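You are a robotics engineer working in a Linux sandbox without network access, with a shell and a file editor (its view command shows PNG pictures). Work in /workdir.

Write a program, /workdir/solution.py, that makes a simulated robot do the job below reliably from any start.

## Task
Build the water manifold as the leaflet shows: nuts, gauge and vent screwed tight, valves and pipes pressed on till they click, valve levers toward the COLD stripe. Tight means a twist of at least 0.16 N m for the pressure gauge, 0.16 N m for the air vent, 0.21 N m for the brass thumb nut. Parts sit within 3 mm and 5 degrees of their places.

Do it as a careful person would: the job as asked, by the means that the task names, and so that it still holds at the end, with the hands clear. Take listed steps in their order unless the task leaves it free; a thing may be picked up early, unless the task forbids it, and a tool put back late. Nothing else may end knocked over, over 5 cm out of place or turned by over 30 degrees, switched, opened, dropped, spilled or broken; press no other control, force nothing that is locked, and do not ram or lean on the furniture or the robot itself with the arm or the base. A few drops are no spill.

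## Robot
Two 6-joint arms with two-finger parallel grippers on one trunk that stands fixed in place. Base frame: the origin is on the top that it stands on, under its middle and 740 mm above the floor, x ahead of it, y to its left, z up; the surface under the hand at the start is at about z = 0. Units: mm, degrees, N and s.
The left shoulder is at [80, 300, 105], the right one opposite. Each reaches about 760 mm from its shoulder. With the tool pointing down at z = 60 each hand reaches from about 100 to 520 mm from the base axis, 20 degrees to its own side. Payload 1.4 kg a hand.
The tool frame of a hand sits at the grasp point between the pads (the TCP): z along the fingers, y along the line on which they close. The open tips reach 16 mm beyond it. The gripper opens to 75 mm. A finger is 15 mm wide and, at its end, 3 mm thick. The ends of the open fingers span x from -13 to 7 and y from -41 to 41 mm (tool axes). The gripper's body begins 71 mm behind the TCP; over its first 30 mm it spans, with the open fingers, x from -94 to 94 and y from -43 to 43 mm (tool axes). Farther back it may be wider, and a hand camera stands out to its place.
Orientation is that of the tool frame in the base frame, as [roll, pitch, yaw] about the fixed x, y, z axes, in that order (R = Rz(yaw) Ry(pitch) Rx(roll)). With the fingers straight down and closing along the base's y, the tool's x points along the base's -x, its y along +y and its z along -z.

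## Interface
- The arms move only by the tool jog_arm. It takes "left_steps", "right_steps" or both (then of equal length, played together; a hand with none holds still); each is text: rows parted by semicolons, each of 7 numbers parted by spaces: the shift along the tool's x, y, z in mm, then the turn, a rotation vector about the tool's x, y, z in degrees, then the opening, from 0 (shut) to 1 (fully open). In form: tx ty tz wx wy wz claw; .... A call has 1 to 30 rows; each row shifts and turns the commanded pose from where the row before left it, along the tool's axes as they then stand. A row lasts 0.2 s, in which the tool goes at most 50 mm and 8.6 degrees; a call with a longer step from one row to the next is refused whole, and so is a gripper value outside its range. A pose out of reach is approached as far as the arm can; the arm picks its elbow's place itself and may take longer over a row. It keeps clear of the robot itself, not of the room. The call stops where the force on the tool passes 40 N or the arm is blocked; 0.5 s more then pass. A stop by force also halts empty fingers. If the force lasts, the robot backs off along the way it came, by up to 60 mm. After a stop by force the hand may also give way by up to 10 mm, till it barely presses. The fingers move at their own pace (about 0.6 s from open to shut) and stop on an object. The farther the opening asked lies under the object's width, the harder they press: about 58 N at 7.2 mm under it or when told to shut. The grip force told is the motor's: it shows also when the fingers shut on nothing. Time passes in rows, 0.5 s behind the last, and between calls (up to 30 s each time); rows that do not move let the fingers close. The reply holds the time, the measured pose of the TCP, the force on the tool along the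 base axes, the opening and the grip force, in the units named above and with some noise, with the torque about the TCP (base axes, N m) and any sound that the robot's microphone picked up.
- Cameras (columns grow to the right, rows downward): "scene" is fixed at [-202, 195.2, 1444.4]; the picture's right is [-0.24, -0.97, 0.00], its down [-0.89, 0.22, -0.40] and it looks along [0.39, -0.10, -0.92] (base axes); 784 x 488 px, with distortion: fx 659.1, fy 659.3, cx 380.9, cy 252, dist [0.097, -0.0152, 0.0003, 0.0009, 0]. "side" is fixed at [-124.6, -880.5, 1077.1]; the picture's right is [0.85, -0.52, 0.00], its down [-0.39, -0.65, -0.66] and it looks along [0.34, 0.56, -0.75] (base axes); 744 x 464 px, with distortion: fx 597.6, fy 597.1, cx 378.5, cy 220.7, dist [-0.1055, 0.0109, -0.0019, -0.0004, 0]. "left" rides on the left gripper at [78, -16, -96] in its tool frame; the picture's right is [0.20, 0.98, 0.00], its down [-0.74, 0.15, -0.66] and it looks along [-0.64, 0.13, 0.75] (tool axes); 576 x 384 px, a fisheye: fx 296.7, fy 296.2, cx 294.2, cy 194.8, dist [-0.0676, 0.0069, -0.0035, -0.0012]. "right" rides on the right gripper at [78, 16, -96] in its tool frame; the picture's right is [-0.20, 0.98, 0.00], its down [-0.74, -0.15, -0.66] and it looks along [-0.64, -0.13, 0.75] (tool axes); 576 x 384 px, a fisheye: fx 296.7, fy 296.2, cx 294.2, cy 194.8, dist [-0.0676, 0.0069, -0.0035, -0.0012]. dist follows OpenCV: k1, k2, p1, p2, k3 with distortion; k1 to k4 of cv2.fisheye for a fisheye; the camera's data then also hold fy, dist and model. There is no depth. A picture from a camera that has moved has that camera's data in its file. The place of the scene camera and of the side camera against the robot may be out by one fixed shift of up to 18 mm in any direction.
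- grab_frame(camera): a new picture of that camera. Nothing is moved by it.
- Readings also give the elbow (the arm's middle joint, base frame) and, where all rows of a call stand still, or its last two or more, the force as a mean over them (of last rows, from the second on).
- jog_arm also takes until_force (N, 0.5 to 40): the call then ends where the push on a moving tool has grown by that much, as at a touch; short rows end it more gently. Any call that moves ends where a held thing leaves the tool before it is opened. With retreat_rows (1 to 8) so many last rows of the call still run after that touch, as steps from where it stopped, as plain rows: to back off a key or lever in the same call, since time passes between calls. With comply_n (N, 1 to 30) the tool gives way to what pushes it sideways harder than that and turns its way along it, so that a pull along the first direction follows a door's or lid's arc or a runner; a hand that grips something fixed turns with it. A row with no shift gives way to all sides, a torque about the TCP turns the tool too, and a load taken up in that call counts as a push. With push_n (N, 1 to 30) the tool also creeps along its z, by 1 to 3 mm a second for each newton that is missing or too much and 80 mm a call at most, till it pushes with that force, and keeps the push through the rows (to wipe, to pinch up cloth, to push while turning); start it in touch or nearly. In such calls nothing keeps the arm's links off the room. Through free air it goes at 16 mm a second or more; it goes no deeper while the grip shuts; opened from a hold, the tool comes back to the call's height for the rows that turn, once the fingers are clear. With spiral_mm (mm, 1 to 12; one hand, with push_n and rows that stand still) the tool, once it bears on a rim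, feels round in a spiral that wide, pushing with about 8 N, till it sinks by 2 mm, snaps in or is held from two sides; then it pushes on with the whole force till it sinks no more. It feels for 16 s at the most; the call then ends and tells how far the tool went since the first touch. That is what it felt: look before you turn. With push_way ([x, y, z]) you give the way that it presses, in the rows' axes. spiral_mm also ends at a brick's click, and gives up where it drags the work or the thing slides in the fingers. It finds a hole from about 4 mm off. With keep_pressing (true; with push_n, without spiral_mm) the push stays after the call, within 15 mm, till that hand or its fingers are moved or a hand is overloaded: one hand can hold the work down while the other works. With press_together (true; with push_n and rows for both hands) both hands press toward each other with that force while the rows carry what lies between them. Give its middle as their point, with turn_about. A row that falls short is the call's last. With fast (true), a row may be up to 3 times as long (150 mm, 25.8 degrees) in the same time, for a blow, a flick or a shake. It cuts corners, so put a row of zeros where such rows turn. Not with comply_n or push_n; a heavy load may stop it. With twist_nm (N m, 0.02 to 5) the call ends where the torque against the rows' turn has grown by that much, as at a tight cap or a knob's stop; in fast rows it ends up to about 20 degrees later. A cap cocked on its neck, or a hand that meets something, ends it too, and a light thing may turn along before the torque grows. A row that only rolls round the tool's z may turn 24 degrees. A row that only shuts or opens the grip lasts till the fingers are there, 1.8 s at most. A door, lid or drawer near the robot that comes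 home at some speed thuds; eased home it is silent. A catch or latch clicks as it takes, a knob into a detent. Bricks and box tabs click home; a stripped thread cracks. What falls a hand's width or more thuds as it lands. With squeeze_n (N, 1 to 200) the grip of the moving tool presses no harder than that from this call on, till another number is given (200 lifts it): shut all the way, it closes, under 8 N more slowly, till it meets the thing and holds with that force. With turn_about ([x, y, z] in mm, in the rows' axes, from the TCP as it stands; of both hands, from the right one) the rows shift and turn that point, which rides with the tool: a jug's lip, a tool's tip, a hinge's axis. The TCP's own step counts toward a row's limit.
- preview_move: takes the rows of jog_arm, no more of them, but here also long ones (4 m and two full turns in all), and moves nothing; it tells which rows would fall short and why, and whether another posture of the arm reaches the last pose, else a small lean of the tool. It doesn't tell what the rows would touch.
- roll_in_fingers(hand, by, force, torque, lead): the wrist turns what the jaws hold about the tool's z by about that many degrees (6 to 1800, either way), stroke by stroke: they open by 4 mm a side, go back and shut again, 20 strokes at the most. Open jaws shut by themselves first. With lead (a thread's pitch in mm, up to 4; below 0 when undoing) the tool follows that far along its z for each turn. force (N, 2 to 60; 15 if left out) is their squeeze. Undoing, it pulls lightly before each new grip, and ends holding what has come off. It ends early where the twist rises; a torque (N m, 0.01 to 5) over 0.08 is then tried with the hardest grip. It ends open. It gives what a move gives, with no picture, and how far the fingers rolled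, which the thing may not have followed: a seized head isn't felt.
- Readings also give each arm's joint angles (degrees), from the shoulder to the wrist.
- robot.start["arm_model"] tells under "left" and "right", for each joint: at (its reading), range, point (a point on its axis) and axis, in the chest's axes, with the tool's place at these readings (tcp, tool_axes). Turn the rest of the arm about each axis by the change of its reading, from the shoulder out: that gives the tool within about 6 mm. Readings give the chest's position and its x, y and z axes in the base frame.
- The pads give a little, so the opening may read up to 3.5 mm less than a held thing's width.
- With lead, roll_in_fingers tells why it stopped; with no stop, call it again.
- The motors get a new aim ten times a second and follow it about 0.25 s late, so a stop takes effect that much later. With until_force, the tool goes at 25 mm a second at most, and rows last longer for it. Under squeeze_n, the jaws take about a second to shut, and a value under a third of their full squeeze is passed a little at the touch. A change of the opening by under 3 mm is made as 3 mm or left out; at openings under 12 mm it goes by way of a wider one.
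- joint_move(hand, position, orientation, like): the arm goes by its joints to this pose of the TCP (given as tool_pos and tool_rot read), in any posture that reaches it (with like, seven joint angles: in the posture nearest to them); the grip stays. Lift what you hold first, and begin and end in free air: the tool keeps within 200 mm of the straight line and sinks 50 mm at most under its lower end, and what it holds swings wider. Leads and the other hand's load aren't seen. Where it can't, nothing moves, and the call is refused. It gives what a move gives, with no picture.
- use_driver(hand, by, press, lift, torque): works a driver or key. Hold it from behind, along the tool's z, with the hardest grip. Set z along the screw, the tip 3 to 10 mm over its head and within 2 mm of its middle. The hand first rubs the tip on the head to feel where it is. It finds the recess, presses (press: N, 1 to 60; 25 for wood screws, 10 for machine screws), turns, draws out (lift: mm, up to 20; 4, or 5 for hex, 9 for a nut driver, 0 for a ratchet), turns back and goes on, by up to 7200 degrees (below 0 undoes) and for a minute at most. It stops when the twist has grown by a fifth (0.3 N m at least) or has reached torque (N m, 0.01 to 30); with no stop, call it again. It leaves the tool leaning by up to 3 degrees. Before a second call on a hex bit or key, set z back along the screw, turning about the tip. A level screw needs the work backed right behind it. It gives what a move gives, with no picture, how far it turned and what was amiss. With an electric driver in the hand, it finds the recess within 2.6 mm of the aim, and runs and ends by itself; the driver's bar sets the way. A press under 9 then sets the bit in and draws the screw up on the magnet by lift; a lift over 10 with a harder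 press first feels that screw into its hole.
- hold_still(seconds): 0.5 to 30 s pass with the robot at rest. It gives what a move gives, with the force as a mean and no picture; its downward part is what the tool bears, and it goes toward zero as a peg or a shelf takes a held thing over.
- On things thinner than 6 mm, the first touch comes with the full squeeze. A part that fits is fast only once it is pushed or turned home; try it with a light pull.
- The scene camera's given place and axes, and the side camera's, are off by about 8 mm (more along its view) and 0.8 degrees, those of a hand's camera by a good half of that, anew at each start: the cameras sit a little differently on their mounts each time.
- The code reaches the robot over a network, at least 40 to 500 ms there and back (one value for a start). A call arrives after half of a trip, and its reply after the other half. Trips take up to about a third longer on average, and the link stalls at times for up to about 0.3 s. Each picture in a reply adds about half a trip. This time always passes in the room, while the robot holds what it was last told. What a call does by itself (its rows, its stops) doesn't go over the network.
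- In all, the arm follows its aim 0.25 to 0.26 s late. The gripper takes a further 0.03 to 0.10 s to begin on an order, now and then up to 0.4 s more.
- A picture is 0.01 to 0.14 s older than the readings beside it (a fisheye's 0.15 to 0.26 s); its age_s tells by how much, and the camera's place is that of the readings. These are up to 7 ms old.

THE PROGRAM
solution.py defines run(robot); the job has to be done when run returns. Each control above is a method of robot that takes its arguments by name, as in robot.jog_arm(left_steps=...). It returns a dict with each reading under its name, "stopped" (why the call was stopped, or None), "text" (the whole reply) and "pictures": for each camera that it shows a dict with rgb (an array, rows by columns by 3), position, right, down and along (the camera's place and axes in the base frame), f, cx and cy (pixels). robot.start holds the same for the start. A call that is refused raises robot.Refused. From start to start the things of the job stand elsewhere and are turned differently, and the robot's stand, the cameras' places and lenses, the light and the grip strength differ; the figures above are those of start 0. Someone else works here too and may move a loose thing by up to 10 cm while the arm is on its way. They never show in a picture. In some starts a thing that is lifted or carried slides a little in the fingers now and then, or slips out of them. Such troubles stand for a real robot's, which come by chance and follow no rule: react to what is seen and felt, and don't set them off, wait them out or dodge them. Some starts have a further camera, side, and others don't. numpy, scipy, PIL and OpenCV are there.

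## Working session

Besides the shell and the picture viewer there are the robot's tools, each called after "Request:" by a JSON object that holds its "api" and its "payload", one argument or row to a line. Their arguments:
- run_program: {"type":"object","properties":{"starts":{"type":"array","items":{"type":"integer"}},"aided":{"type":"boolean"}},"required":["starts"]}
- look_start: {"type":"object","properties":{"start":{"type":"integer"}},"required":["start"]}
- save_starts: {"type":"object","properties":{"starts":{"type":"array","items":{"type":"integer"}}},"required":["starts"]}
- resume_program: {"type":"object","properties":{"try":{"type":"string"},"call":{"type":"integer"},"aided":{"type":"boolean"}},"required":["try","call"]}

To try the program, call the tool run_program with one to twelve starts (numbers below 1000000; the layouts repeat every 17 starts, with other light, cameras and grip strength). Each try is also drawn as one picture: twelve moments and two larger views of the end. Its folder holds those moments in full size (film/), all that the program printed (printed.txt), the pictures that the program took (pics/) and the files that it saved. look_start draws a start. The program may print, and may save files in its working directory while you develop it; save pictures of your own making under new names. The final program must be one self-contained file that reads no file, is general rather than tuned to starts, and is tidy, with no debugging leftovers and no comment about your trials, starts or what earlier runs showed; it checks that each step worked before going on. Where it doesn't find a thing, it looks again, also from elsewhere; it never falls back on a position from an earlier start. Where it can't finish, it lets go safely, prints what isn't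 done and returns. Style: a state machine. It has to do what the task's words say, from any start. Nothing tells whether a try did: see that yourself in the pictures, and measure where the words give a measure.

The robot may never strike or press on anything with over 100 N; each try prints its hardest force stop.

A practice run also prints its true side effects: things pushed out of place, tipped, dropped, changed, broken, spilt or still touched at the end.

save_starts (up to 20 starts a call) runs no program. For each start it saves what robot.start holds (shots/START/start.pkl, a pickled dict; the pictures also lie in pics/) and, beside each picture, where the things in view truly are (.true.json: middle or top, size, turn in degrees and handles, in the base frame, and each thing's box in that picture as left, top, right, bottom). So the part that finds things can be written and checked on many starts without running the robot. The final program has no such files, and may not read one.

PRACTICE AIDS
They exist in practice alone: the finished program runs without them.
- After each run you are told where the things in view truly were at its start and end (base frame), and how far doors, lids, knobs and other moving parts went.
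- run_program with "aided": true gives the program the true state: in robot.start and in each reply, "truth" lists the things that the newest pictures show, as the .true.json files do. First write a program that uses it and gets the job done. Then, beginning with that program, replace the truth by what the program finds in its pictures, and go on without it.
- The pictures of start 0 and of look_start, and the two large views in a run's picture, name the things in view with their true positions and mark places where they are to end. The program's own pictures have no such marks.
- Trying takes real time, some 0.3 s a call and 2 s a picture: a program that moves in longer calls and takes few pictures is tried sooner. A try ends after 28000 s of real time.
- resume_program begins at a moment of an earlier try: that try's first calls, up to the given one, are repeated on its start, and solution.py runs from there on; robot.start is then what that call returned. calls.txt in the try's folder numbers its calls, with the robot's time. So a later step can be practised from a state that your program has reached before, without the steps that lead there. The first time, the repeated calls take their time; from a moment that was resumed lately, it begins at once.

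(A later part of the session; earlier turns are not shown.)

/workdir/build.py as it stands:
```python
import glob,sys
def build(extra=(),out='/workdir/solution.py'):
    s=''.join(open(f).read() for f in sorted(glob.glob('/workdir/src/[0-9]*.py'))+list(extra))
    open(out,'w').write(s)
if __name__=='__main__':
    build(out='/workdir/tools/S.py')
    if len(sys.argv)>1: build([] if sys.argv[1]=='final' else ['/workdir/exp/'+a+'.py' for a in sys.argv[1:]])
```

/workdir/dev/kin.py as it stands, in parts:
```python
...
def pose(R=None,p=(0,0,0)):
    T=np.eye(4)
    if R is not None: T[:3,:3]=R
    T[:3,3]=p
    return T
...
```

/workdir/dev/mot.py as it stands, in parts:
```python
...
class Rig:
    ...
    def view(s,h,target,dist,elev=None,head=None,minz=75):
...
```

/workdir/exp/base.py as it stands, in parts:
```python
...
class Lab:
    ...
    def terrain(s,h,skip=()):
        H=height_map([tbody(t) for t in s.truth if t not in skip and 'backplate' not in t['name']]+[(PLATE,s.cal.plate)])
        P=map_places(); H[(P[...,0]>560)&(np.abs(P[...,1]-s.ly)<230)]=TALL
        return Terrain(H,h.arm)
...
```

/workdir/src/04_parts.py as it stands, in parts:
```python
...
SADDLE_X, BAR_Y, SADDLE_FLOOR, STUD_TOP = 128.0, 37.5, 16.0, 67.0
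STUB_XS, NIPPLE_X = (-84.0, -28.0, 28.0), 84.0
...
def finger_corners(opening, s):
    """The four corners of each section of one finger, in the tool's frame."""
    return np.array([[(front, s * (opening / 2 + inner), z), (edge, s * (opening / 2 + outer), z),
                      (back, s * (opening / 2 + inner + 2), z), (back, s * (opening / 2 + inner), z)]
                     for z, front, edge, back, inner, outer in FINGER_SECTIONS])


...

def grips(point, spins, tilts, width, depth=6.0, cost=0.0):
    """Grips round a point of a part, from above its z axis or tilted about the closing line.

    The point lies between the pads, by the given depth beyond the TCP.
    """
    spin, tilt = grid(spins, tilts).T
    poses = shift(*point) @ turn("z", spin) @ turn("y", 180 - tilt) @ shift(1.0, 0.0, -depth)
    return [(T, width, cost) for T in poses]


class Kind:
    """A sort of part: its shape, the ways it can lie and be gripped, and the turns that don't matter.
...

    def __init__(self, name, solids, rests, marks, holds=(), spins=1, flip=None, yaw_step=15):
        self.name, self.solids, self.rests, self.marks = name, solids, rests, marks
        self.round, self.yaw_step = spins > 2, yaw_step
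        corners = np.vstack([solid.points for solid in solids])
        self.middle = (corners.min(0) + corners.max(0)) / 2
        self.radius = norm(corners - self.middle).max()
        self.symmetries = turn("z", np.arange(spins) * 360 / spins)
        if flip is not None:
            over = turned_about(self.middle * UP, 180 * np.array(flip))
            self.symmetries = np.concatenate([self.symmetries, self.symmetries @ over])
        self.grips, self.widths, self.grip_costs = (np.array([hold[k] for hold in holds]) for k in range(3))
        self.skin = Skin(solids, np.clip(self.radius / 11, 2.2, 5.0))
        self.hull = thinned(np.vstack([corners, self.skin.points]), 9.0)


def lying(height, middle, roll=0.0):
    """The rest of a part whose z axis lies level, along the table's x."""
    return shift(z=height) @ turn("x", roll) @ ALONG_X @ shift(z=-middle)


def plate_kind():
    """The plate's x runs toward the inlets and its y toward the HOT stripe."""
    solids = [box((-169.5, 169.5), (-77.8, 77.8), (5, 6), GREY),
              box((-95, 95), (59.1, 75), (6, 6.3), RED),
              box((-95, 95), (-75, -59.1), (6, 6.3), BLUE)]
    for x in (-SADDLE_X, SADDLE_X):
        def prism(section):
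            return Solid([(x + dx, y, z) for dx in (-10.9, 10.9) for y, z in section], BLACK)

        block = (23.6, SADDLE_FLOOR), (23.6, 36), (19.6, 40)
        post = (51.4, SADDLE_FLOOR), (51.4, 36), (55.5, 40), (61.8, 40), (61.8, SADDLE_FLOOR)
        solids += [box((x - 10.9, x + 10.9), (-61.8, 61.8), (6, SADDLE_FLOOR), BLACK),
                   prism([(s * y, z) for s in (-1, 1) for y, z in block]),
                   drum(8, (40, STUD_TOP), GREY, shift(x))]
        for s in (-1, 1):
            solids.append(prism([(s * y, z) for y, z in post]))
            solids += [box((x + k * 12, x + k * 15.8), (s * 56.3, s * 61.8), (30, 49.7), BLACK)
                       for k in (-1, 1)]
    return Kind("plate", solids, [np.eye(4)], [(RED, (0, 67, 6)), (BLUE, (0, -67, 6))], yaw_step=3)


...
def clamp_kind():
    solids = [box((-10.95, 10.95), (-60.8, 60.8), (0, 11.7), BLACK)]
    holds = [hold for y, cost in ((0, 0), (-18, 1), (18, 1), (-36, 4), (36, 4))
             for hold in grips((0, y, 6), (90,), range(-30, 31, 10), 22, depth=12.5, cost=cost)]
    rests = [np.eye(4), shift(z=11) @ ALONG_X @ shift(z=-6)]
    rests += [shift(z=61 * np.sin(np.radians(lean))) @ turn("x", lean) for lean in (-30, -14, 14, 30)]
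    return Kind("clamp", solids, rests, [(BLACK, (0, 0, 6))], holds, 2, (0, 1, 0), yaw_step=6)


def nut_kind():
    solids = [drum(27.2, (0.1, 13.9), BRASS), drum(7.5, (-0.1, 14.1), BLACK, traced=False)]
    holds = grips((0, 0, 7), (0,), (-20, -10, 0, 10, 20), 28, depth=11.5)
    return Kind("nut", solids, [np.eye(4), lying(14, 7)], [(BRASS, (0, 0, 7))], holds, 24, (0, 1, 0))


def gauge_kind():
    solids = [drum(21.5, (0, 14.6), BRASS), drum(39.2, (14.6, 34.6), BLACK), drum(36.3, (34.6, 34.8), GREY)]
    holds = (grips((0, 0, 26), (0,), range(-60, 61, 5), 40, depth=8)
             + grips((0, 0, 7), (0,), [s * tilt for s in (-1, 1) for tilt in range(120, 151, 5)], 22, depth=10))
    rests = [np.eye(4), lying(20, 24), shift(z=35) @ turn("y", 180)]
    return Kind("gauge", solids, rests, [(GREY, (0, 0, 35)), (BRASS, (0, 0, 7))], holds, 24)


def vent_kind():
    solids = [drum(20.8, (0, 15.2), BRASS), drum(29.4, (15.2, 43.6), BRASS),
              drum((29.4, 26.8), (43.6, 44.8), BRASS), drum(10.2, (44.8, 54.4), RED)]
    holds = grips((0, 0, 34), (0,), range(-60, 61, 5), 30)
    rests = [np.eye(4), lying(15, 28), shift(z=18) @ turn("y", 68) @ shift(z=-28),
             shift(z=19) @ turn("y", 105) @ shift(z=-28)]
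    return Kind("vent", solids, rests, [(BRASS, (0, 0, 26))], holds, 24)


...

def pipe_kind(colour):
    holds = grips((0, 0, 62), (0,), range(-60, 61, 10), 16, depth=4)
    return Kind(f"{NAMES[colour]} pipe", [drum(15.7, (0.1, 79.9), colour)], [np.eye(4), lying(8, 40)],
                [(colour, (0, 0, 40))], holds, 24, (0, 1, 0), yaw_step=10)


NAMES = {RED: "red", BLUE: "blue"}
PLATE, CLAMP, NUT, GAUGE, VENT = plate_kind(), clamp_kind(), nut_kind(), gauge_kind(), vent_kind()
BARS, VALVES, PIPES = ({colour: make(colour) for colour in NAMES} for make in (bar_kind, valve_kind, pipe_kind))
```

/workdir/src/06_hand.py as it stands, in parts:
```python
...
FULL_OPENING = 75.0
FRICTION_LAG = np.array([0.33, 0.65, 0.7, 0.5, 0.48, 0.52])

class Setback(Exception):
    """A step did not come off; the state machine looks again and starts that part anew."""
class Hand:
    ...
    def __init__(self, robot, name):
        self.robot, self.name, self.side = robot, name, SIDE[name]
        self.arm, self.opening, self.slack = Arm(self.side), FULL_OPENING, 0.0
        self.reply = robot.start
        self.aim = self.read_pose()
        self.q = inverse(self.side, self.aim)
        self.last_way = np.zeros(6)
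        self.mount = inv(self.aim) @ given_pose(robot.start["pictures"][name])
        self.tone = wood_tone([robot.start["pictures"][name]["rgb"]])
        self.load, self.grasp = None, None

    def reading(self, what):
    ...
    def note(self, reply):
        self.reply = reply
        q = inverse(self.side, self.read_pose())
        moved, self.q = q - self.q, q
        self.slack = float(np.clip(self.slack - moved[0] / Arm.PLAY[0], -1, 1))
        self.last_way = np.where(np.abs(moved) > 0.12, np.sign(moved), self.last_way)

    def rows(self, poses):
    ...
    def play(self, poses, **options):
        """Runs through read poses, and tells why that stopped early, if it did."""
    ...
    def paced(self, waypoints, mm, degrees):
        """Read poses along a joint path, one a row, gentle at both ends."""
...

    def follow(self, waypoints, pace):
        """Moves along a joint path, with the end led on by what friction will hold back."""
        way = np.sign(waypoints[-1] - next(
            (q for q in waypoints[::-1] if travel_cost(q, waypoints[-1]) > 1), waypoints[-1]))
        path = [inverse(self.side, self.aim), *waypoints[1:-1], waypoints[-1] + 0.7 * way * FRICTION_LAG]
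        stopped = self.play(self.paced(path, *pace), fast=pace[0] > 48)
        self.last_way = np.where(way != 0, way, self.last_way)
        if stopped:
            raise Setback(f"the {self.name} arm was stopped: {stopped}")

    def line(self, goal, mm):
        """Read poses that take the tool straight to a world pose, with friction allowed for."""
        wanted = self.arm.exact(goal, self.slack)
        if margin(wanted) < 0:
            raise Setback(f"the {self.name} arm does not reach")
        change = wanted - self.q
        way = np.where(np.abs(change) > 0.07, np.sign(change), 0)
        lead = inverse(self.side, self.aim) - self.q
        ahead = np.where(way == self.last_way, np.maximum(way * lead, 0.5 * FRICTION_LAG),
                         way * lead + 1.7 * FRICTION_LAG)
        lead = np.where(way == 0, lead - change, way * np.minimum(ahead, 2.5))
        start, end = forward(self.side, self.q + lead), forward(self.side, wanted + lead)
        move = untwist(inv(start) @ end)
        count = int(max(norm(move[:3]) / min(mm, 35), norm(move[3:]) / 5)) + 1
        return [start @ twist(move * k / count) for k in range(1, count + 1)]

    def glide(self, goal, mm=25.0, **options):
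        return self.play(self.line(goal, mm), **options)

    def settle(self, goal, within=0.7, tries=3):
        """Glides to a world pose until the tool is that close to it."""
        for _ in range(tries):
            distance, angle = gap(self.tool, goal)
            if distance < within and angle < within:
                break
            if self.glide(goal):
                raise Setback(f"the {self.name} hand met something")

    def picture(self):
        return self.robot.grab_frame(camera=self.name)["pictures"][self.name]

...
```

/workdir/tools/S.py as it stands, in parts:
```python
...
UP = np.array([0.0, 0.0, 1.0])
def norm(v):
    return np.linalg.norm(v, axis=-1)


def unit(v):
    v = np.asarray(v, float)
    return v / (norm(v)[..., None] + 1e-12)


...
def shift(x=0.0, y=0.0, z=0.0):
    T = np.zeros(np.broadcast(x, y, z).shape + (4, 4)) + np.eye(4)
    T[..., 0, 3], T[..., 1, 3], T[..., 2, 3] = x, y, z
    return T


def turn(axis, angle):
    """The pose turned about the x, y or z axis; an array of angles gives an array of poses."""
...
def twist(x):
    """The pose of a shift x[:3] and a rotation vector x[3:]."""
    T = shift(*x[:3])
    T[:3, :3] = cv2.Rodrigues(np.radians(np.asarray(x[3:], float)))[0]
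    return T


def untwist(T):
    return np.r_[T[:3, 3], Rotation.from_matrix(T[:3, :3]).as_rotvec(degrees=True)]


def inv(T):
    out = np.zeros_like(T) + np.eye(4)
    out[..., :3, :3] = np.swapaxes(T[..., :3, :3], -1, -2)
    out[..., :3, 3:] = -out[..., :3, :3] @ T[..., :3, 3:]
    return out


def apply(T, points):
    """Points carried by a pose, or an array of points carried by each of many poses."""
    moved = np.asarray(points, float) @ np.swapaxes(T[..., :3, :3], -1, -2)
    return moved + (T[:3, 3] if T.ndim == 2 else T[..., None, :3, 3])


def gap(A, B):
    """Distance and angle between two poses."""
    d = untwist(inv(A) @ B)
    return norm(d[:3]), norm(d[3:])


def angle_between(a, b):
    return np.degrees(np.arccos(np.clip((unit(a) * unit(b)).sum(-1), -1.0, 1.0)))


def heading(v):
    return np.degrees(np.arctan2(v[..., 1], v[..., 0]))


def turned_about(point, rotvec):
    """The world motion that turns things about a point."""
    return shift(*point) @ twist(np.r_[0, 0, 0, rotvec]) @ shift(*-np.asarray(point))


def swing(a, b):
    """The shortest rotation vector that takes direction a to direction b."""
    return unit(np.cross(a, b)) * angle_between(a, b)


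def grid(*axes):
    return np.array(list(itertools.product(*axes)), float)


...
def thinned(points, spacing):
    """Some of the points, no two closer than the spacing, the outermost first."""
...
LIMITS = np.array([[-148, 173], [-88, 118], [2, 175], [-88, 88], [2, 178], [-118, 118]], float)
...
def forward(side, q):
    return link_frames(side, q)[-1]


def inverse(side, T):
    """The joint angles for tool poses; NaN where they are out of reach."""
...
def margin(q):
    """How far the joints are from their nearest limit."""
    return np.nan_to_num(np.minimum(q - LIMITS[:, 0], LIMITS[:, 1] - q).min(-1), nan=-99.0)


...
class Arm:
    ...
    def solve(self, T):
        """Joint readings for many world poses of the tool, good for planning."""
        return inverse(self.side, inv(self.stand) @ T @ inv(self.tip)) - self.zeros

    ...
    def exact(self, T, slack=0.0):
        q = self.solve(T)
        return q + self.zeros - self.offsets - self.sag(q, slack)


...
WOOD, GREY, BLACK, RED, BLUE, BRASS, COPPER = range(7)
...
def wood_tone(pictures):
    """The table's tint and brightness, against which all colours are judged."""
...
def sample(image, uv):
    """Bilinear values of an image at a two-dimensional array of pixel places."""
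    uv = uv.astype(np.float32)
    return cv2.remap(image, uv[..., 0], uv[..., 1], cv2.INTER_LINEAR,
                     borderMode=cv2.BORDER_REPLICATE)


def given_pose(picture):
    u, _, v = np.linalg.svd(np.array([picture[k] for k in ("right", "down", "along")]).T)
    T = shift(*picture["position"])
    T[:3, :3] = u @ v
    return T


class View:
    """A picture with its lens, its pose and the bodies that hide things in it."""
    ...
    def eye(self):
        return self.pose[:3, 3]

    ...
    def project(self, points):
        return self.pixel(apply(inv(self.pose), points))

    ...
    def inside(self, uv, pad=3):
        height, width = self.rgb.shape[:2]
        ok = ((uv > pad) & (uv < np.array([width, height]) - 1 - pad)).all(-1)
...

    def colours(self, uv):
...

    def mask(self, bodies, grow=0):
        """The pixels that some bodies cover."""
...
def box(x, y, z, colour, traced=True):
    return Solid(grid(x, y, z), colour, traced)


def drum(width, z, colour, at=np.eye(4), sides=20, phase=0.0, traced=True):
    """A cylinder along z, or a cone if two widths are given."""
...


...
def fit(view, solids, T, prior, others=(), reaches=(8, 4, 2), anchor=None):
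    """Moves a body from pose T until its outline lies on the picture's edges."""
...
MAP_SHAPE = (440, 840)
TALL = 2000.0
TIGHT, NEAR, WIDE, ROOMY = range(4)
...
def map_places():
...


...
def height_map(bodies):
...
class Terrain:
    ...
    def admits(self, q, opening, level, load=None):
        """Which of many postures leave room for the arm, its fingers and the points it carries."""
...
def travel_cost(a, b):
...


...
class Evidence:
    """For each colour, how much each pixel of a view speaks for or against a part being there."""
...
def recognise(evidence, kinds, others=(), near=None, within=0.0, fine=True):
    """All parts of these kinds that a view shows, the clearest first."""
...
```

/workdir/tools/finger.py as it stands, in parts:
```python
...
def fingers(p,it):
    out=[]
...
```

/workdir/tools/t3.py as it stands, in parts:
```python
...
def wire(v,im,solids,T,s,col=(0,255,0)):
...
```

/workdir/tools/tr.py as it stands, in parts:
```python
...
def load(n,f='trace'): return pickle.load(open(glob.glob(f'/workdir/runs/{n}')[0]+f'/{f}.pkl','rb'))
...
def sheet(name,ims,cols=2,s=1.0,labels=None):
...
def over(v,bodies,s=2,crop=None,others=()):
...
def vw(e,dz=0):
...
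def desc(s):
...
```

View /workdir/v/a.png

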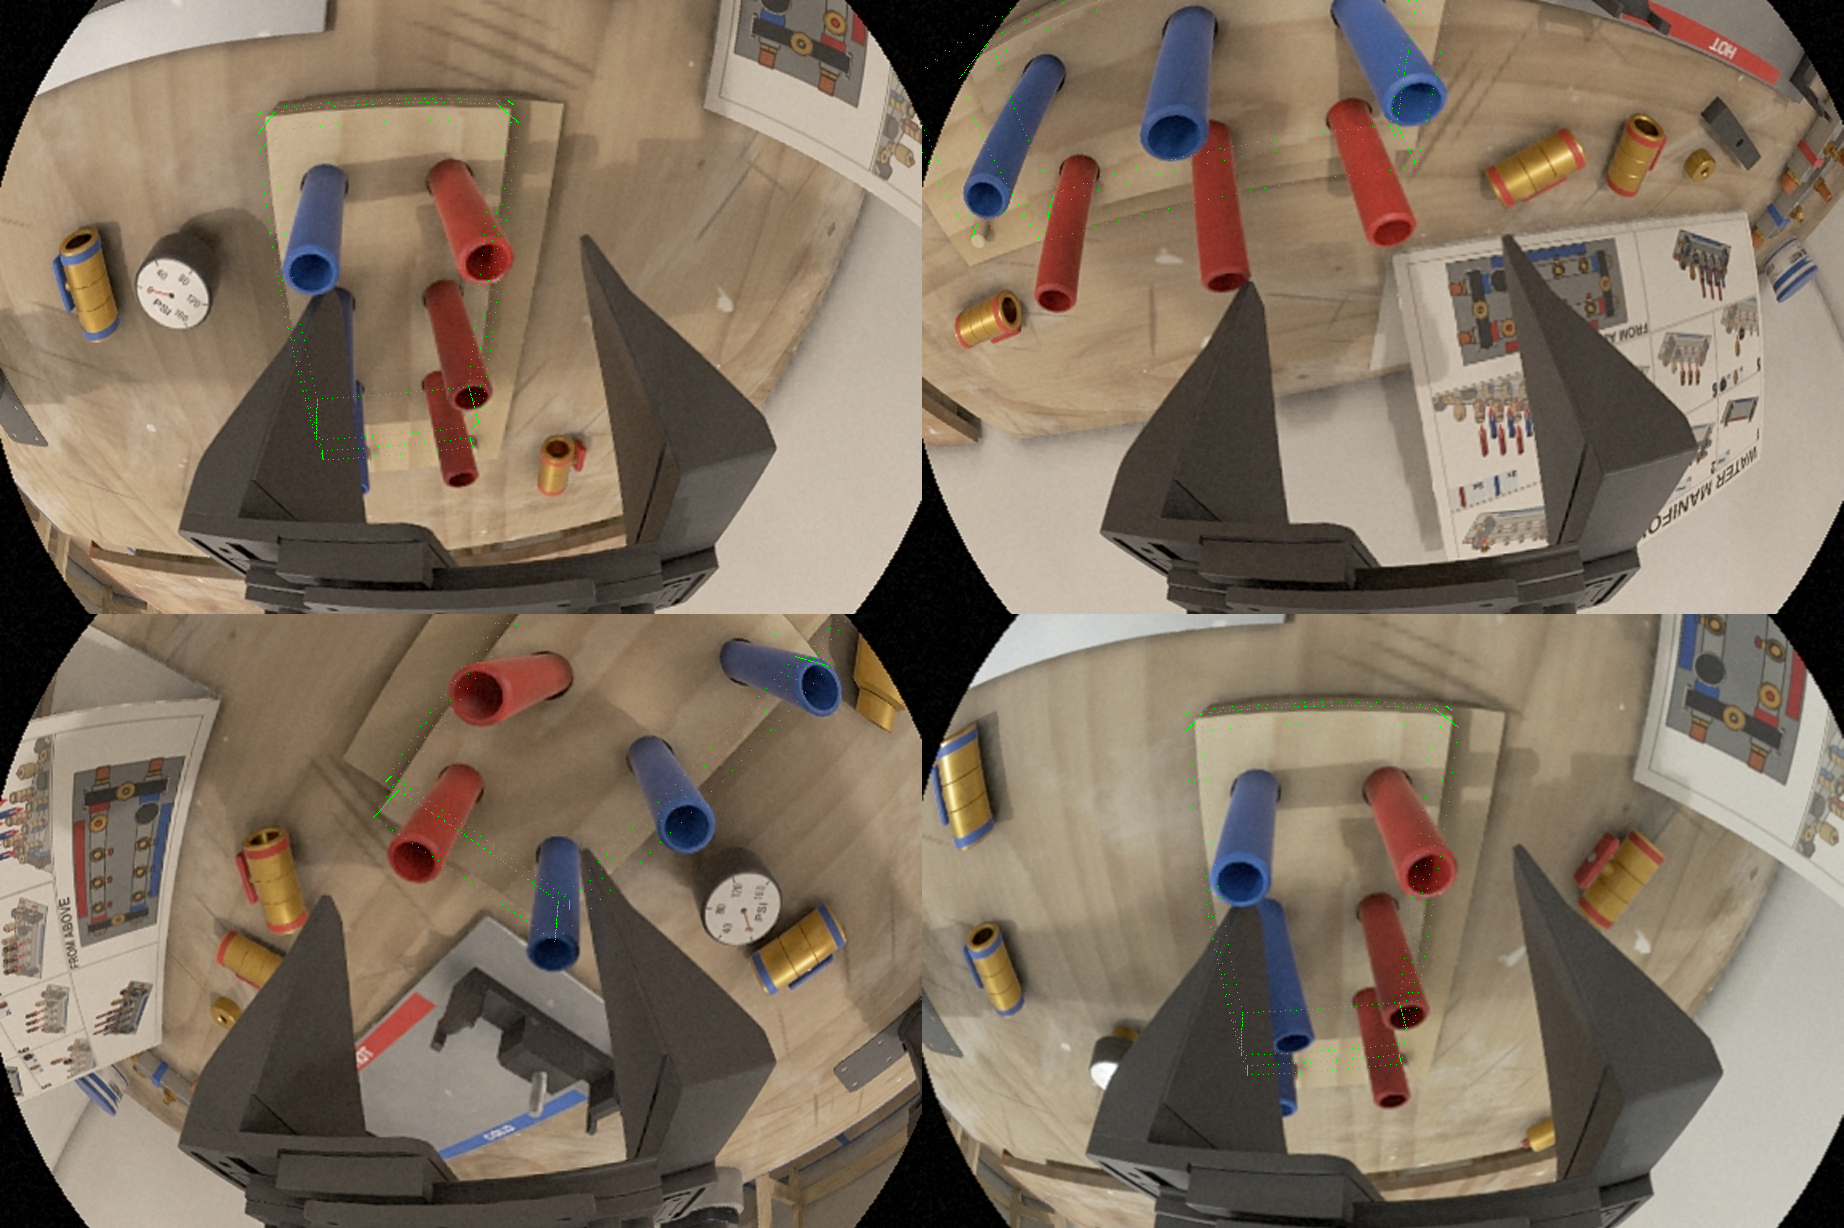

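```bash
cd /workdir && python - <<'E'
p='src/04_parts.py'; s=open(p).read()
s=s.replace('''def grips(point, spins, tilts, width, depth=6.0, cost=0.0):
    """Grips round a point of a part, from above its z axis or tilted about the closing line.

    The point lies between the pads, by the given depth beyond the TCP.
    """
    spin, tilt = grid(spins, tilts).T
    poses = shift(*point) @ turn("z", spin) @ turn("y", 180 - tilt) @ shift(1.0, 0.0, -depth)
    return [(T, width, cost) for T in poses]
''','''def grips(point, spins, tilts, width, depth=6.0, cost=0.0, frame=np.eye(4)):
    """Grips round a point of a part, from above its z axis or tilted about the closing line.

    The point lies between the pads by the given depth beyond the TCP; with no depth, the lowest
    corner of the fingertips is level with it.
    """
    spin, tilt = grid(spins, tilts).T
    poses = shift(*point) @ frame @ turn("z", spin) @ turn("y", 180 - tilt) @ shift(1.0, 0.0, -(depth or 12))
    if depth is None:
        poses[:, 2, 3] += point[2] - apply(poses, finger_corners(width, 1).reshape(-1, 3))[..., 2].min(1)
    return [(T, width, cost) for T in poses]
''')
s=s.replace("grips((0, y, 6), (90,), range(-30, 31, 10), 22, depth=12.5, cost=cost)","grips((0, y, 2.5), (90,), range(-30, 31, 10), 22, None, cost)")
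s=s.replace("grips((0, 0, 7), (0,), (-20, -10, 0, 10, 20), 28, depth=11.5)","grips((0, 0, 2.5), (0,), (-30, -20, -10, -5, 0, 5, 10, 20, 30), 28, None)")
s=s.replace('''def pipe_kind(colour):''','''def rack_kind():
    """The rack as it is first seen, with all its pipes."""
    pipes = [drum(15.7, (38, 87), colour, shift(*place)) for colour, place in RACK_HOLES]
    return Kind("rack", RACK_WOOD + pipes, [np.eye(4)],
                [(RED, (x, 24, 65)) for x in (-55, 0, 55)], yaw_step=5)


def pipe_kind(colour):''')
s=s.replace('''NAMES = {RED: "red", BLUE: "blue"}
PLATE, CLAMP, NUT, GAUGE, VENT = plate_kind(), clamp_kind(), nut_kind(), gauge_kind(), vent_kind()
''','''NAMES = {RED: "red", BLUE: "blue"}
RACK_HOLES = [(colour, (x, y)) for colour, y in ((RED, 24), (BLUE, -24)) for x in (-55, 0, 55)]
RACK_WOOD = [box((-82, 155), (-48, 76), (0, 8), WOOD, traced=False),
             box((-81, 81), (-45, 45), (8, 38), WOOD, traced=False),
             *(drum(12, (8, 22), WOOD, shift(125, y), 8, traced=False) for y in (-16, 44))]
PLATE, RACK = plate_kind(), rack_kind()
CLAMP, NUT, GAUGE, VENT = clamp_kind(), nut_kind(), gauge_kind(), vent_kind()
''')
s=s.replace('''[(RED, (0, 67, 6)), (BLUE, (0, -67, 6))], yaw_step=3)''','''[(RED, (x, 67, 6)) for x in (-50, -25, 0, 25, 50)], yaw_step=4)''')
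s=s.replace('''        self.hull = thinned(np.vstack([corners, self.skin.points]), 9.0)
''','''        self.hull = thinned(np.vstack([corners, self.skin.points]), 9.0)

    def resting(self, T):
        """The plain rest on the table that is nearest to a pose, and whether it is close to it."""
        if self.round and abs(T[2, 2]) < 0.97:
            T = T @ turn("z", heading(T[2, :2]) + 180)
        poses, rests = T @ self.symmetries, np.array(self.rests[:self.plain_rests])
        leans = angle_between(poses[:, None, 2, :3], rests[:, 2, :3]) + 1e-6 * np.arange(len(poses))[:, None]
        i, j = np.unravel_index(leans.argmin(), leans.shape)
        middle = apply(poses[i], self.middle)
        level = turned_about(middle, swing(poses[i, :3, :3] @ rests[j, 2, :3], UP)) @ poses[i]
        drop = middle[2] - apply(rests[j], self.middle)[2]
        if leans[i, j] < 7 and abs(drop) < 3.5:
            return shift(z=-drop) @ level, True
        return poses[i], False
''')
s=s.replace('''    def __init__(self, name, solids, rests, marks, holds=(), spins=1, flip=None, yaw_step=15):
        self.name, self.solids, self.rests, self.marks = name, solids, rests, marks
''','''    def __init__(self, name, solids, rests, marks, holds=(), spins=1, flip=None, yaw_step=15, leans=()):
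        self.name, self.solids, self.marks = name, solids, marks
        self.rests, self.plain_rests = [*rests, *leans], len(rests)
''')
s=s.replace('''    rests += [shift(z=61 * np.sin(np.radians(lean))) @ turn("x", lean) for lean in (-30, -14, 14, 30)]
    return Kind("clamp", solids, rests, [(BLACK, (0, 0, 6))], holds, 2, (0, 1, 0), yaw_step=6)''','''    leans = [shift(z=61 * np.sin(np.radians(abs(lean)))) @ turn("x", lean) for lean in (-30, -14, 14, 30)]
    return Kind("clamp", solids, rests, [(BLACK, (0, 0, 6))], holds, 2, (0, 1, 0), 6, leans)''')
s=s.replace('''    rests = [np.eye(4), lying(15, 28), shift(z=18) @ turn("y", 68) @ shift(z=-28),
             shift(z=19) @ turn("y", 105) @ shift(z=-28)]
    return Kind("vent", solids, rests, [(BRASS, (0, 0, 26))], holds, 24)''','''    leans = [shift(z=19) @ turn("y", lean) @ shift(z=-28) for lean in (70, 105)]
    return Kind("vent", solids, [np.eye(4), lying(15, 28)], [(BRASS, (0, 0, 26))], holds, 24, leans=leans)''')
open(p,'w').write(s)

p='src/06_hand.py'; s=open(p).read()
a=s.index('    def follow('); b=s.index('    def picture(')
s=s[:a]+'''    def follow(self, waypoints, pace):
        """Moves along a joint path, with the end led on by what friction will hold back."""
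        way = np.sign(waypoints[-1] - next(
            (q for q in waypoints[::-1] if travel_cost(q, waypoints[-1]) > 1), waypoints[-1]))
        path = [inverse(self.side, self.aim), *waypoints[1:-1],
                waypoints[-1] + way * FRICTION_LEAD + self.droop]
        stopped = self.play(self.paced(path, *pace), fast=pace[0] > 48)
        if stopped:
            raise Setback(f"the {self.name} arm was stopped: {stopped}")

    def joints_for(self, goal, slack):
        wanted = self.arm.exact(goal, slack)
        if margin(wanted) < 0:
            raise Setback(f"the {self.name} arm does not reach")
        return wanted

    def glide(self, goal, mm=8.0, **options):
        """Takes the tool straight to a world pose, so many mm a row, and tells why it stopped early."""
        wanted = self.joints_for(goal, self.slack)
        change, held = wanted - self.q, inverse(self.side, self.aim)
        lead = np.sign(change) * FRICTION_LEAD + self.droop
        moving = np.abs(change) > 0.25
        start, end = (forward(self.side, np.where(moving, q + lead, held)) for q in (self.q, wanted))
        move = untwist(inv(start) @ end)
        count = int(max(norm(move[:3]) / mm, norm(move[3:]) / 4)) + 1
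        poses = [start @ twist(move * k / count) for k in range(1, count + 1)]
        distance, angle = gap(self.aim, poses[0])
        return self.play(poses if distance < 48 and angle < 8 else [start, *poses], **options)

    def settle(self, goal, within=1.2, tries=3):
        """Comes to a pose with a slow run-up of all joints, which friction upsets least."""
        wanted = self.joints_for(goal, -1.0)
        for _ in range(tries):
            path = wanted + self.droop + DOWNWARD * FRICTION_LEAD * (1 - RUN_UP[:, None])
            path = np.clip(path, LIMITS[:, 0] + 0.3, LIMITS[:, 1] - 0.3)
            lead_in = self.paced([inverse(self.side, self.aim), path[0]], 40, 7)
            if self.play(lead_in + list(forward(self.side, path))):
                raise Setback(f"the {self.name} hand met something")
            miss = self.tool[:3, 3] - goal[:3, 3]
            if norm(miss * [1, 1, 0.4]) < within:
                break
            self.droop = self.droop + np.array([0.3, 0.6, 0.6, 0.6, 0.4, 0.4]) * (wanted - self.q)
        return miss

'''+s[b:]
s=s.replace("FRICTION_LAG = np.array([0.33, 0.65, 0.7, 0.5, 0.48, 0.52])","""FRICTION_LEAD = np.array([0.25, 0.49, 0.52, 0.38, 0.36, 0.39])
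DOWNWARD = np.array([1.0, 1.0, 1.0, -1.0, 1.0, 1.0])
RUN_UP = np.array([6.0, 4.0, 2.7, 1.3, 0.5, 0.0])""")
s=s.replace("        self.last_way = np.zeros(6)\n","        self.droop = np.zeros(6)\n").replace("        self.last_way = np.where(np.abs(moved) > 0.12, np.sign(moved), self.last_way)\n","")
s=s.replace("        self.load, self.grasp = None, None\n","")
open(p,'w').write(s)
E
cat > src/08_bench.py <<'E'


# --------------------------------------------------------------------- what is on the table

CHART_STEP = 4
CHART = np.dstack([map_places()[::CHART_STEP, ::CHART_STEP], np.zeros(np.array(MAP_SHAPE) // CHART_STEP)])
OWN_SPACE = (CHART[..., 0] < 440) & (np.abs(CHART[..., 1]) < 390)


@dataclass(eq=False)
class Part:
    """A loose part, and what the looks since it last moved have told about its pose."""
    kind: Kind
    pose: np.ndarray
    information: np.ndarray = field(default_factory=lambda: np.zeros((6, 6)))

    @property
    def centre(self):
        return apply(self.pose, self.kind.middle)

    @property
    def body(self):
        return self.kind.solids, self.pose


@dataclass(eq=False)
class Step:
    """One part of the leaflet: its seat on the plate, and how far above that it first touches."""
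    kind: Kind
    seat: np.ndarray
    entry: float
    joint: str
    torque: float = 0.0
    done: bool = False


def leaflet():
    rows = ((RED, BAR_Y), (BLUE, -BAR_Y))
    return [*(Step(BARS[colour], shift(0, y, 13.4), 27, "lay") for colour, y in rows),
            *(Step(CLAMP, shift(x, 0, 41.2), 26, "lay") for x in (-SADDLE_X, SADDLE_X)),
            *(Step(NUT, shift(x, 0, 53), 14, "screw", 0.21) for x in (-SADDLE_X, SADDLE_X)),
            Step(VENT, shift(NIPPLE_X, BAR_Y, 48), 8.5, "screw", 0.16),
            Step(GAUGE, shift(NIPPLE_X, -BAR_Y, 48), 8.5, "screw", 0.16),
            *(Step(VALVES[colour], shift(x, y, 48), 19.5, "press") for colour, y in rows for x in STUB_XS),
            *(Step(PIPES[colour], shift(x, y, 85), 19, "press") for colour, y in rows for x in STUB_XS)]


class Bench:
    """The plate, the rack, the loose parts, and where the bare table has been seen."""

    def __init__(self):
        self.plate, self.rack, self.loose, self.steps = None, None, [], leaflet()
        self.seen, self.wood = np.zeros(CHART.shape[:2]), np.zeros(CHART.shape[:2])

    def assembly(self):
        """The plate with all that is on it, as bodies in the plate's frame."""
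        return [(PLATE.solids, np.eye(4))] + [(step.kind.solids, step.seat) for step in self.steps if step.done]

    def bodies(self, without=None):
        built = [] if self.plate is None else [(solids, self.plate @ T) for solids, T in self.assembly()]
        rack = [] if self.rack is None else [(RACK_WOOD, self.rack)]
        return built + rack + [part.body for part in self.loose if part is not without]

    def chart(self, view):
        """Notes where a view shows wood and where it shows something else that is not known."""
        uv = view.project(CHART)
        hidden = sample(view.mask(self.bodies() + view.cover, 5).astype(np.uint8), uv) > 0
        steep = (unit(view.eye - CHART)[..., 2] - 0.35).clip(0) * (view.inside(uv, 8) & ~hidden)
        self.seen += steep
        self.wood += steep * (view.colours(uv)[..., WOOD] > 0.5)

    def walls(self):
        """Heights of the leaflet, the walls and any other wide stretch that is not seen to be table."""
        blocked = ~OWN_SPACE & (self.wood <= 0.6 * self.seen)
        blocked = cv2.morphologyEx(blocked.astype(np.uint8), cv2.MORPH_OPEN, np.ones((7, 7), np.uint8))
        return np.kron(blocked, np.full((CHART_STEP, CHART_STEP), TALL, np.float32))

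    def heights(self, without=None):
        return np.maximum(height_map(self.bodies(without)), self.walls())
E
cat > src/09_planning.py <<'E'


# -------------------------------------------------------------------- choosing grips and stops

NEVER = 1e6
LIFT = 32.0
WIDE_GAP, NARROW_GAP = 20.0, 10.0


def approach(tool):
    """The way up from a grip that keeps the part between the fingers."""
    closing = tool[..., :3, 1]
    return unit(UP - closing * closing[..., 2:])


def lifted(tool, by):
    return shift(*np.moveaxis(approach(tool) * by, -1, 0)) @ tool


def opening_for(width, room):
    return min(round(width + room), int(FULL_OPENING))


def pose_costs(terrain, tools, widths, lift=LIFT):
    """How awkward it is to open and shut the fingers at each of many tool poses."""
    shape, tools = tools.shape[:-2], tools.reshape(-1, 4, 4)
    widths, costs = np.broadcast_to(widths, shape).ravel(), np.full(len(tools), NEVER)
    index = np.flatnonzero(tools[:, 2, 2] < -0.4)
    q = terrain.arm.solve(tools[index])
    index, q = index[margin(q) > 2.5], q[margin(q) > 2.5]
    room = np.minimum(margin(q), margin(terrain.arm.solve(lifted(tools[index], lift))))
    for width in np.unique(widths):
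        chosen = np.flatnonzero((room > 2.5) & (widths[index] == width))
        chosen = chosen[terrain.admits(q[chosen], opening_for(width, NARROW_GAP), TIGHT)]
        tool, posture = tools[index[chosen]], q[chosen]
        costs[index[chosen]] = (8 * ~terrain.admits(posture, opening_for(width, WIDE_GAP), TIGHT)
                                + 4 * ~terrain.admits(posture, opening_for(width, WIDE_GAP), NEAR)
                                + 6 * np.exp(-room[chosen] / 5) + 5 * np.exp((14 - posture[:, 2]) / 20)
                                + angle_between(tool[:, :3, 2], -UP) / 12 + 12 * np.abs(tool[:, 2, 1]))
    return costs.reshape(shape)


def grip_costs(terrain, kind, poses, lift=LIFT, wanted=slice(None)):
    """For each pose of a part, each of its symmetries and each grip: how awkward that grip is there."""
    costs = np.full((len(poses), len(kind.symmetries), len(kind.grips)), NEVER)
    tools = poses[:, None, None] @ kind.symmetries[:, None] @ kind.grips[wanted]
    costs[..., wanted] = pose_costs(terrain, tools, kind.widths[wanted], lift) + kind.grip_costs[wanted] / 2
    return costs
E
python build.py && cd tools && cat > t5.py <<'E'
from tr import *
from t3 import wire
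import time
ims=[]
for run in ('008_start0','008_start15'):
  L=load(run,'log')
  for i,e in enumerate(L):
    if e['tag']=='scene':
        v=View(e['pic'],given_pose(e['pic']),wood_tone([e['pic']['rgb']])); t0=time.time(); ev=Evidence(v)
        f=recognise(ev,[PLATE],fine=False)+recognise(ev,[RACK],fine=False); print([desc(s) for s in f],time.time()-t0)
        im=over(v,[(s.kind.solids,s.fit.pose) for s in f],1); ims.append(im[:384,100:676]); continue
    if e['tag']=='plate' or i%3!=2: continue
    v=vw(e,3); t0=time.time(); ev=Evidence(v,v.mask([(PLATE.solids,e['plate'])],3)); oth=[(PLATE.solids,e['plate'])]; f=[]
    for kinds in ([RACK],list(BARS.values()),[CLAMP,NUT,GAUGE,VENT,*VALVES.values()]):
        g=recognise(ev,kinds,oth,near=v.eye,within=330); f+=g; oth+=[(s.kind.solids,s.fit.pose) for s in g]
    print(run,e['tag'],round(time.time()-t0,1))
    for s in f:
        c=apply(s.fit.pose,s.kind.middle); t=min(e['truth'],key=lambda t:norm(c-t['centre'])); print('   ',desc(s),'|',t['name'],(c-t['centre']).round(1))
    im=over(v,[(s.kind.solids,s.fit.pose) for s in f],1)
    for s in f:
        if s.kind is RACK: wire(v,im,RACK_WOOD,s.fit.pose,1,(0,255,255))
    ims.append(im)
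sheet('a',ims[:12],3)
E
python t5.py
```

```text
['plate [304.3, 62.6, 37.5] tilt 1 sh 0.82 fit 0.91', 'rack [410.9, -256.7, 43.1] tilt 0 sh 0.77 fit 0.87'] 1.626988410949707
008_start0 clamp bar 1.4
    red bar [350.4, 292.0, 27.2] tilt 2 sh 0.54 fit 0.74 | red banded manifold bar [-0.6 -0.   0.2]
    clamp [461.2, 119.8, 5.9] tilt 1 sh 0.81 fit 0.80 | clamp bar [-0.8 -0.2 -0.1]
    nut [496.3, 91.6, 6.2] tilt 1 sh 0.81 fit 0.86 | brass thumb nut [-0.7  0.6 -0.8]
008_start0 red banded manifold bar 1.0
    red bar [350.3, 292.1, 26.9] tilt 0 sh 0.49 fit 0.73 | red banded manifold bar [-0.7  0.1 -0.1]
    blue bar [465.1, 353.2, 26.2] tilt 1 sh 0.44 fit 0.68 | blue banded manifold bar [ 0.1  0.2 -0.8]
    clamp [86.5, 319.5, 10.4] tilt 91 sh 0.44 fit 0.37 | red banded manifold bar [-264.5   27.5  -16.6]
008_start0 blue shutoff valve 0.6
    blue valve [253.1, -477.1, 12.6] tilt 90 sh 0.55 fit 0.75 | blue shutoff valve [-0.9 -0.1  1.6]
008_start0 air vent 0.6
    vent [336.3, -370.5, 14.6] tilt 92 sh 0.83 fit 0.84 | air vent [-0.7 -0.5 -0.4]
    nut [546.2, -453.2, 7.2] tilt 0 sh 0.78 fit 0.41 | red shutoff valve [  3.2 -20.2  -3.8]
008_start0 blue shutoff valve 0.9
    vent [335.7, -369.9, 15.8] tilt 90 sh 0.72 fit 0.92 | air vent [-1.3  0.1  0.8]
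    blue valve [246.1, -236.7, 11.7] tilt 90 sh 0.53 fit 0.73 | blue shutoff valve [0.1 0.3 0.7]
    nut [502.4, -90.3, 6.9] tilt 0 sh 0.74 fit 0.56 | red shutoff valve [  4.4 -12.3  -4.1]
008_start0 pressure gauge 1.0
    rack [428.6, -287.7, 43.3] tilt 0 sh 0.72 fit 0.77 | red pipe tail [-10.4 -92.7  -4.7]
    blue valve [247.1, -237.4, 12.2] tilt 89 sh 0.46 fit 0.69 | blue shutoff valve [ 1.1 -0.4  1.2]
    nut [497.2, -92.0, 13.9] tilt 90 sh 0.76 fit 0.70 | red shutoff valve [ -0.8 -14.    2.9]
008_start0 red pipe tail 1.0
    rack [427.9, -287.5, 42.8] tilt 0 sh 0.91 fit 0.71 | red pipe tail [-11.1 -92.5  -5.2]
    vent [255.9, -238.7, 16.4] tilt 109 sh 0.49 fit 0.55 | blue shutoff valve [ 9.9 -1.7  5.4]
['plate [328.4, 36.4, 33.4] tilt 0 sh 0.84 fit 0.93', 'rack [438.1, -279.3, 41.9] tilt 3 sh 0.88 fit 0.81'] 2.6890339851379395
008_start15 brass thumb nut 1.5
    nut [458.9, 212.0, 6.5] tilt 0 sh 0.87 fit 0.91 | brass thumb nut [-0.1  2.  -0.5]
    nut [455.2, 133.3, 6.3] tilt 0 sh 0.78 fit 0.85 | brass thumb nut [ 0.2  1.3 -0.7]
008_start15 brass thumb nut 1.8
    red bar [343.5, 279.5, 27.7] tilt 2 sh 0.63 fit 0.68 | red banded manifold bar [-0.5 -0.5  0.7]
    nut [459.0, 211.1, 6.9] tilt 1 sh 0.84 fit 0.92 | brass thumb nut [-0.   1.1 -0.1]
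008_start15 red banded manifold bar 1.5
    red bar [343.3, 279.6, 26.8] tilt 0 sh 0.52 fit 0.73 | red banded manifold bar [-0.7 -0.4 -0.2]
    blue bar [336.2, 333.2, 27.0] tilt 0 sh 0.57 fit 0.75 | blue banded manifold bar [-0.8 -0.8 -0. ]
    clamp [85.8, 315.7, 10.3] tilt 91 sh 0.71 fit 0.42 | blue banded manifold bar [-251.2  -18.3  -16.7]
    nut [458.5, 210.8, 6.4] tilt 0 sh 0.83 fit 0.92 | brass thumb nut [-0.5  0.8 -0.6]
008_start15 blue banded manifold bar 2.0
    blue bar [336.1, 333.1, 26.9] tilt 1 sh 0.55 fit 0.76 | blue banded manifold bar [-0.9 -0.9 -0.1]
    red bar [343.1, 279.6, 27.0] tilt 0 sh 0.53 fit 0.78 | red banded manifold bar [-0.9 -0.4  0. ]
    clamp [86.1, 322.0, 10.9] tilt 90 sh 0.72 fit 0.46 | blue banded manifold bar [-250.9  -12.   -16.1]
    clamp [52.9, 325.9, 10.2] tilt 91 sh 0.57 fit 0.37 | blue banded manifold bar [-284.1   -8.1  -16.8]
    clamp [568.4, 452.3, 4.1] tilt 2 sh 0.64 fit 0.95 | clamp bar [-0.6  1.3 -1.9]
008_start15 pressure gauge 1.4
    vent [555.5, -419.2, 15.5] tilt 87 sh 0.75 fit 0.85 | air vent [-21.5  19.8   0.5]
    blue valve [214.8, -282.4, 13.3] tilt 90 sh 0.53 fit 0.75 | blue shutoff valve [ 0.8 -0.4  2.3]
    red valve [576.1, -228.0, 10.6] tilt 90 sh 0.50 fit 0.59 | red shutoff valve [-3.9 -3.  -0.4]
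008_start15 blue shutoff valve 1.0
    rack [405.2, -279.9, 42.3] tilt 5 sh 0.43 fit 0.44 | red pipe tail [-38.8 -99.9  -5.7]
    clamp [83.7, -281.4, 5.5] tilt 3 sh 0.58 fit 0.42 | blue shutoff valve [-130.3    0.6   -5.5]
    blue valve [214.0, -281.5, 12.7] tilt 90 sh 0.52 fit 0.73 | blue shutoff valve [-0.   0.5  1.7]
008_start15 red pipe tail 1.8
    rack [436.9, -273.6, 42.8] tilt 0 sh 0.93 fit 0.66 | red pipe tail [ -7.1 -93.6  -5.2]
    red valve [580.9, -226.8, 9.8] tilt 91 sh 0.59 fit 0.72 | red shutoff valve [ 0.9 -1.8 -1.2]
    nut [220.8, -293.2, 14.1] tilt 90 sh 0.64 fit 0.51 | blue shutoff valve [  6.8 -11.2   3.1]
    nut [241.1, -179.2, 7.0] tilt 0 sh 0.85 fit 0.44 | blue shutoff valve [  4.1 -12.2  -4. ]
008_start15 blue shutoff valve 1.1
    nut [242.2, -177.9, 14.0] tilt 90 sh 0.88 fit 0.47 | blue shutoff valve [  5.2 -10.9   3. ]
    blue valve [236.7, -167.1, 12.0] tilt 90 sh 0.45 fit 0.67 | blue shutoff valve [-0.3 -0.1  1. ]
```

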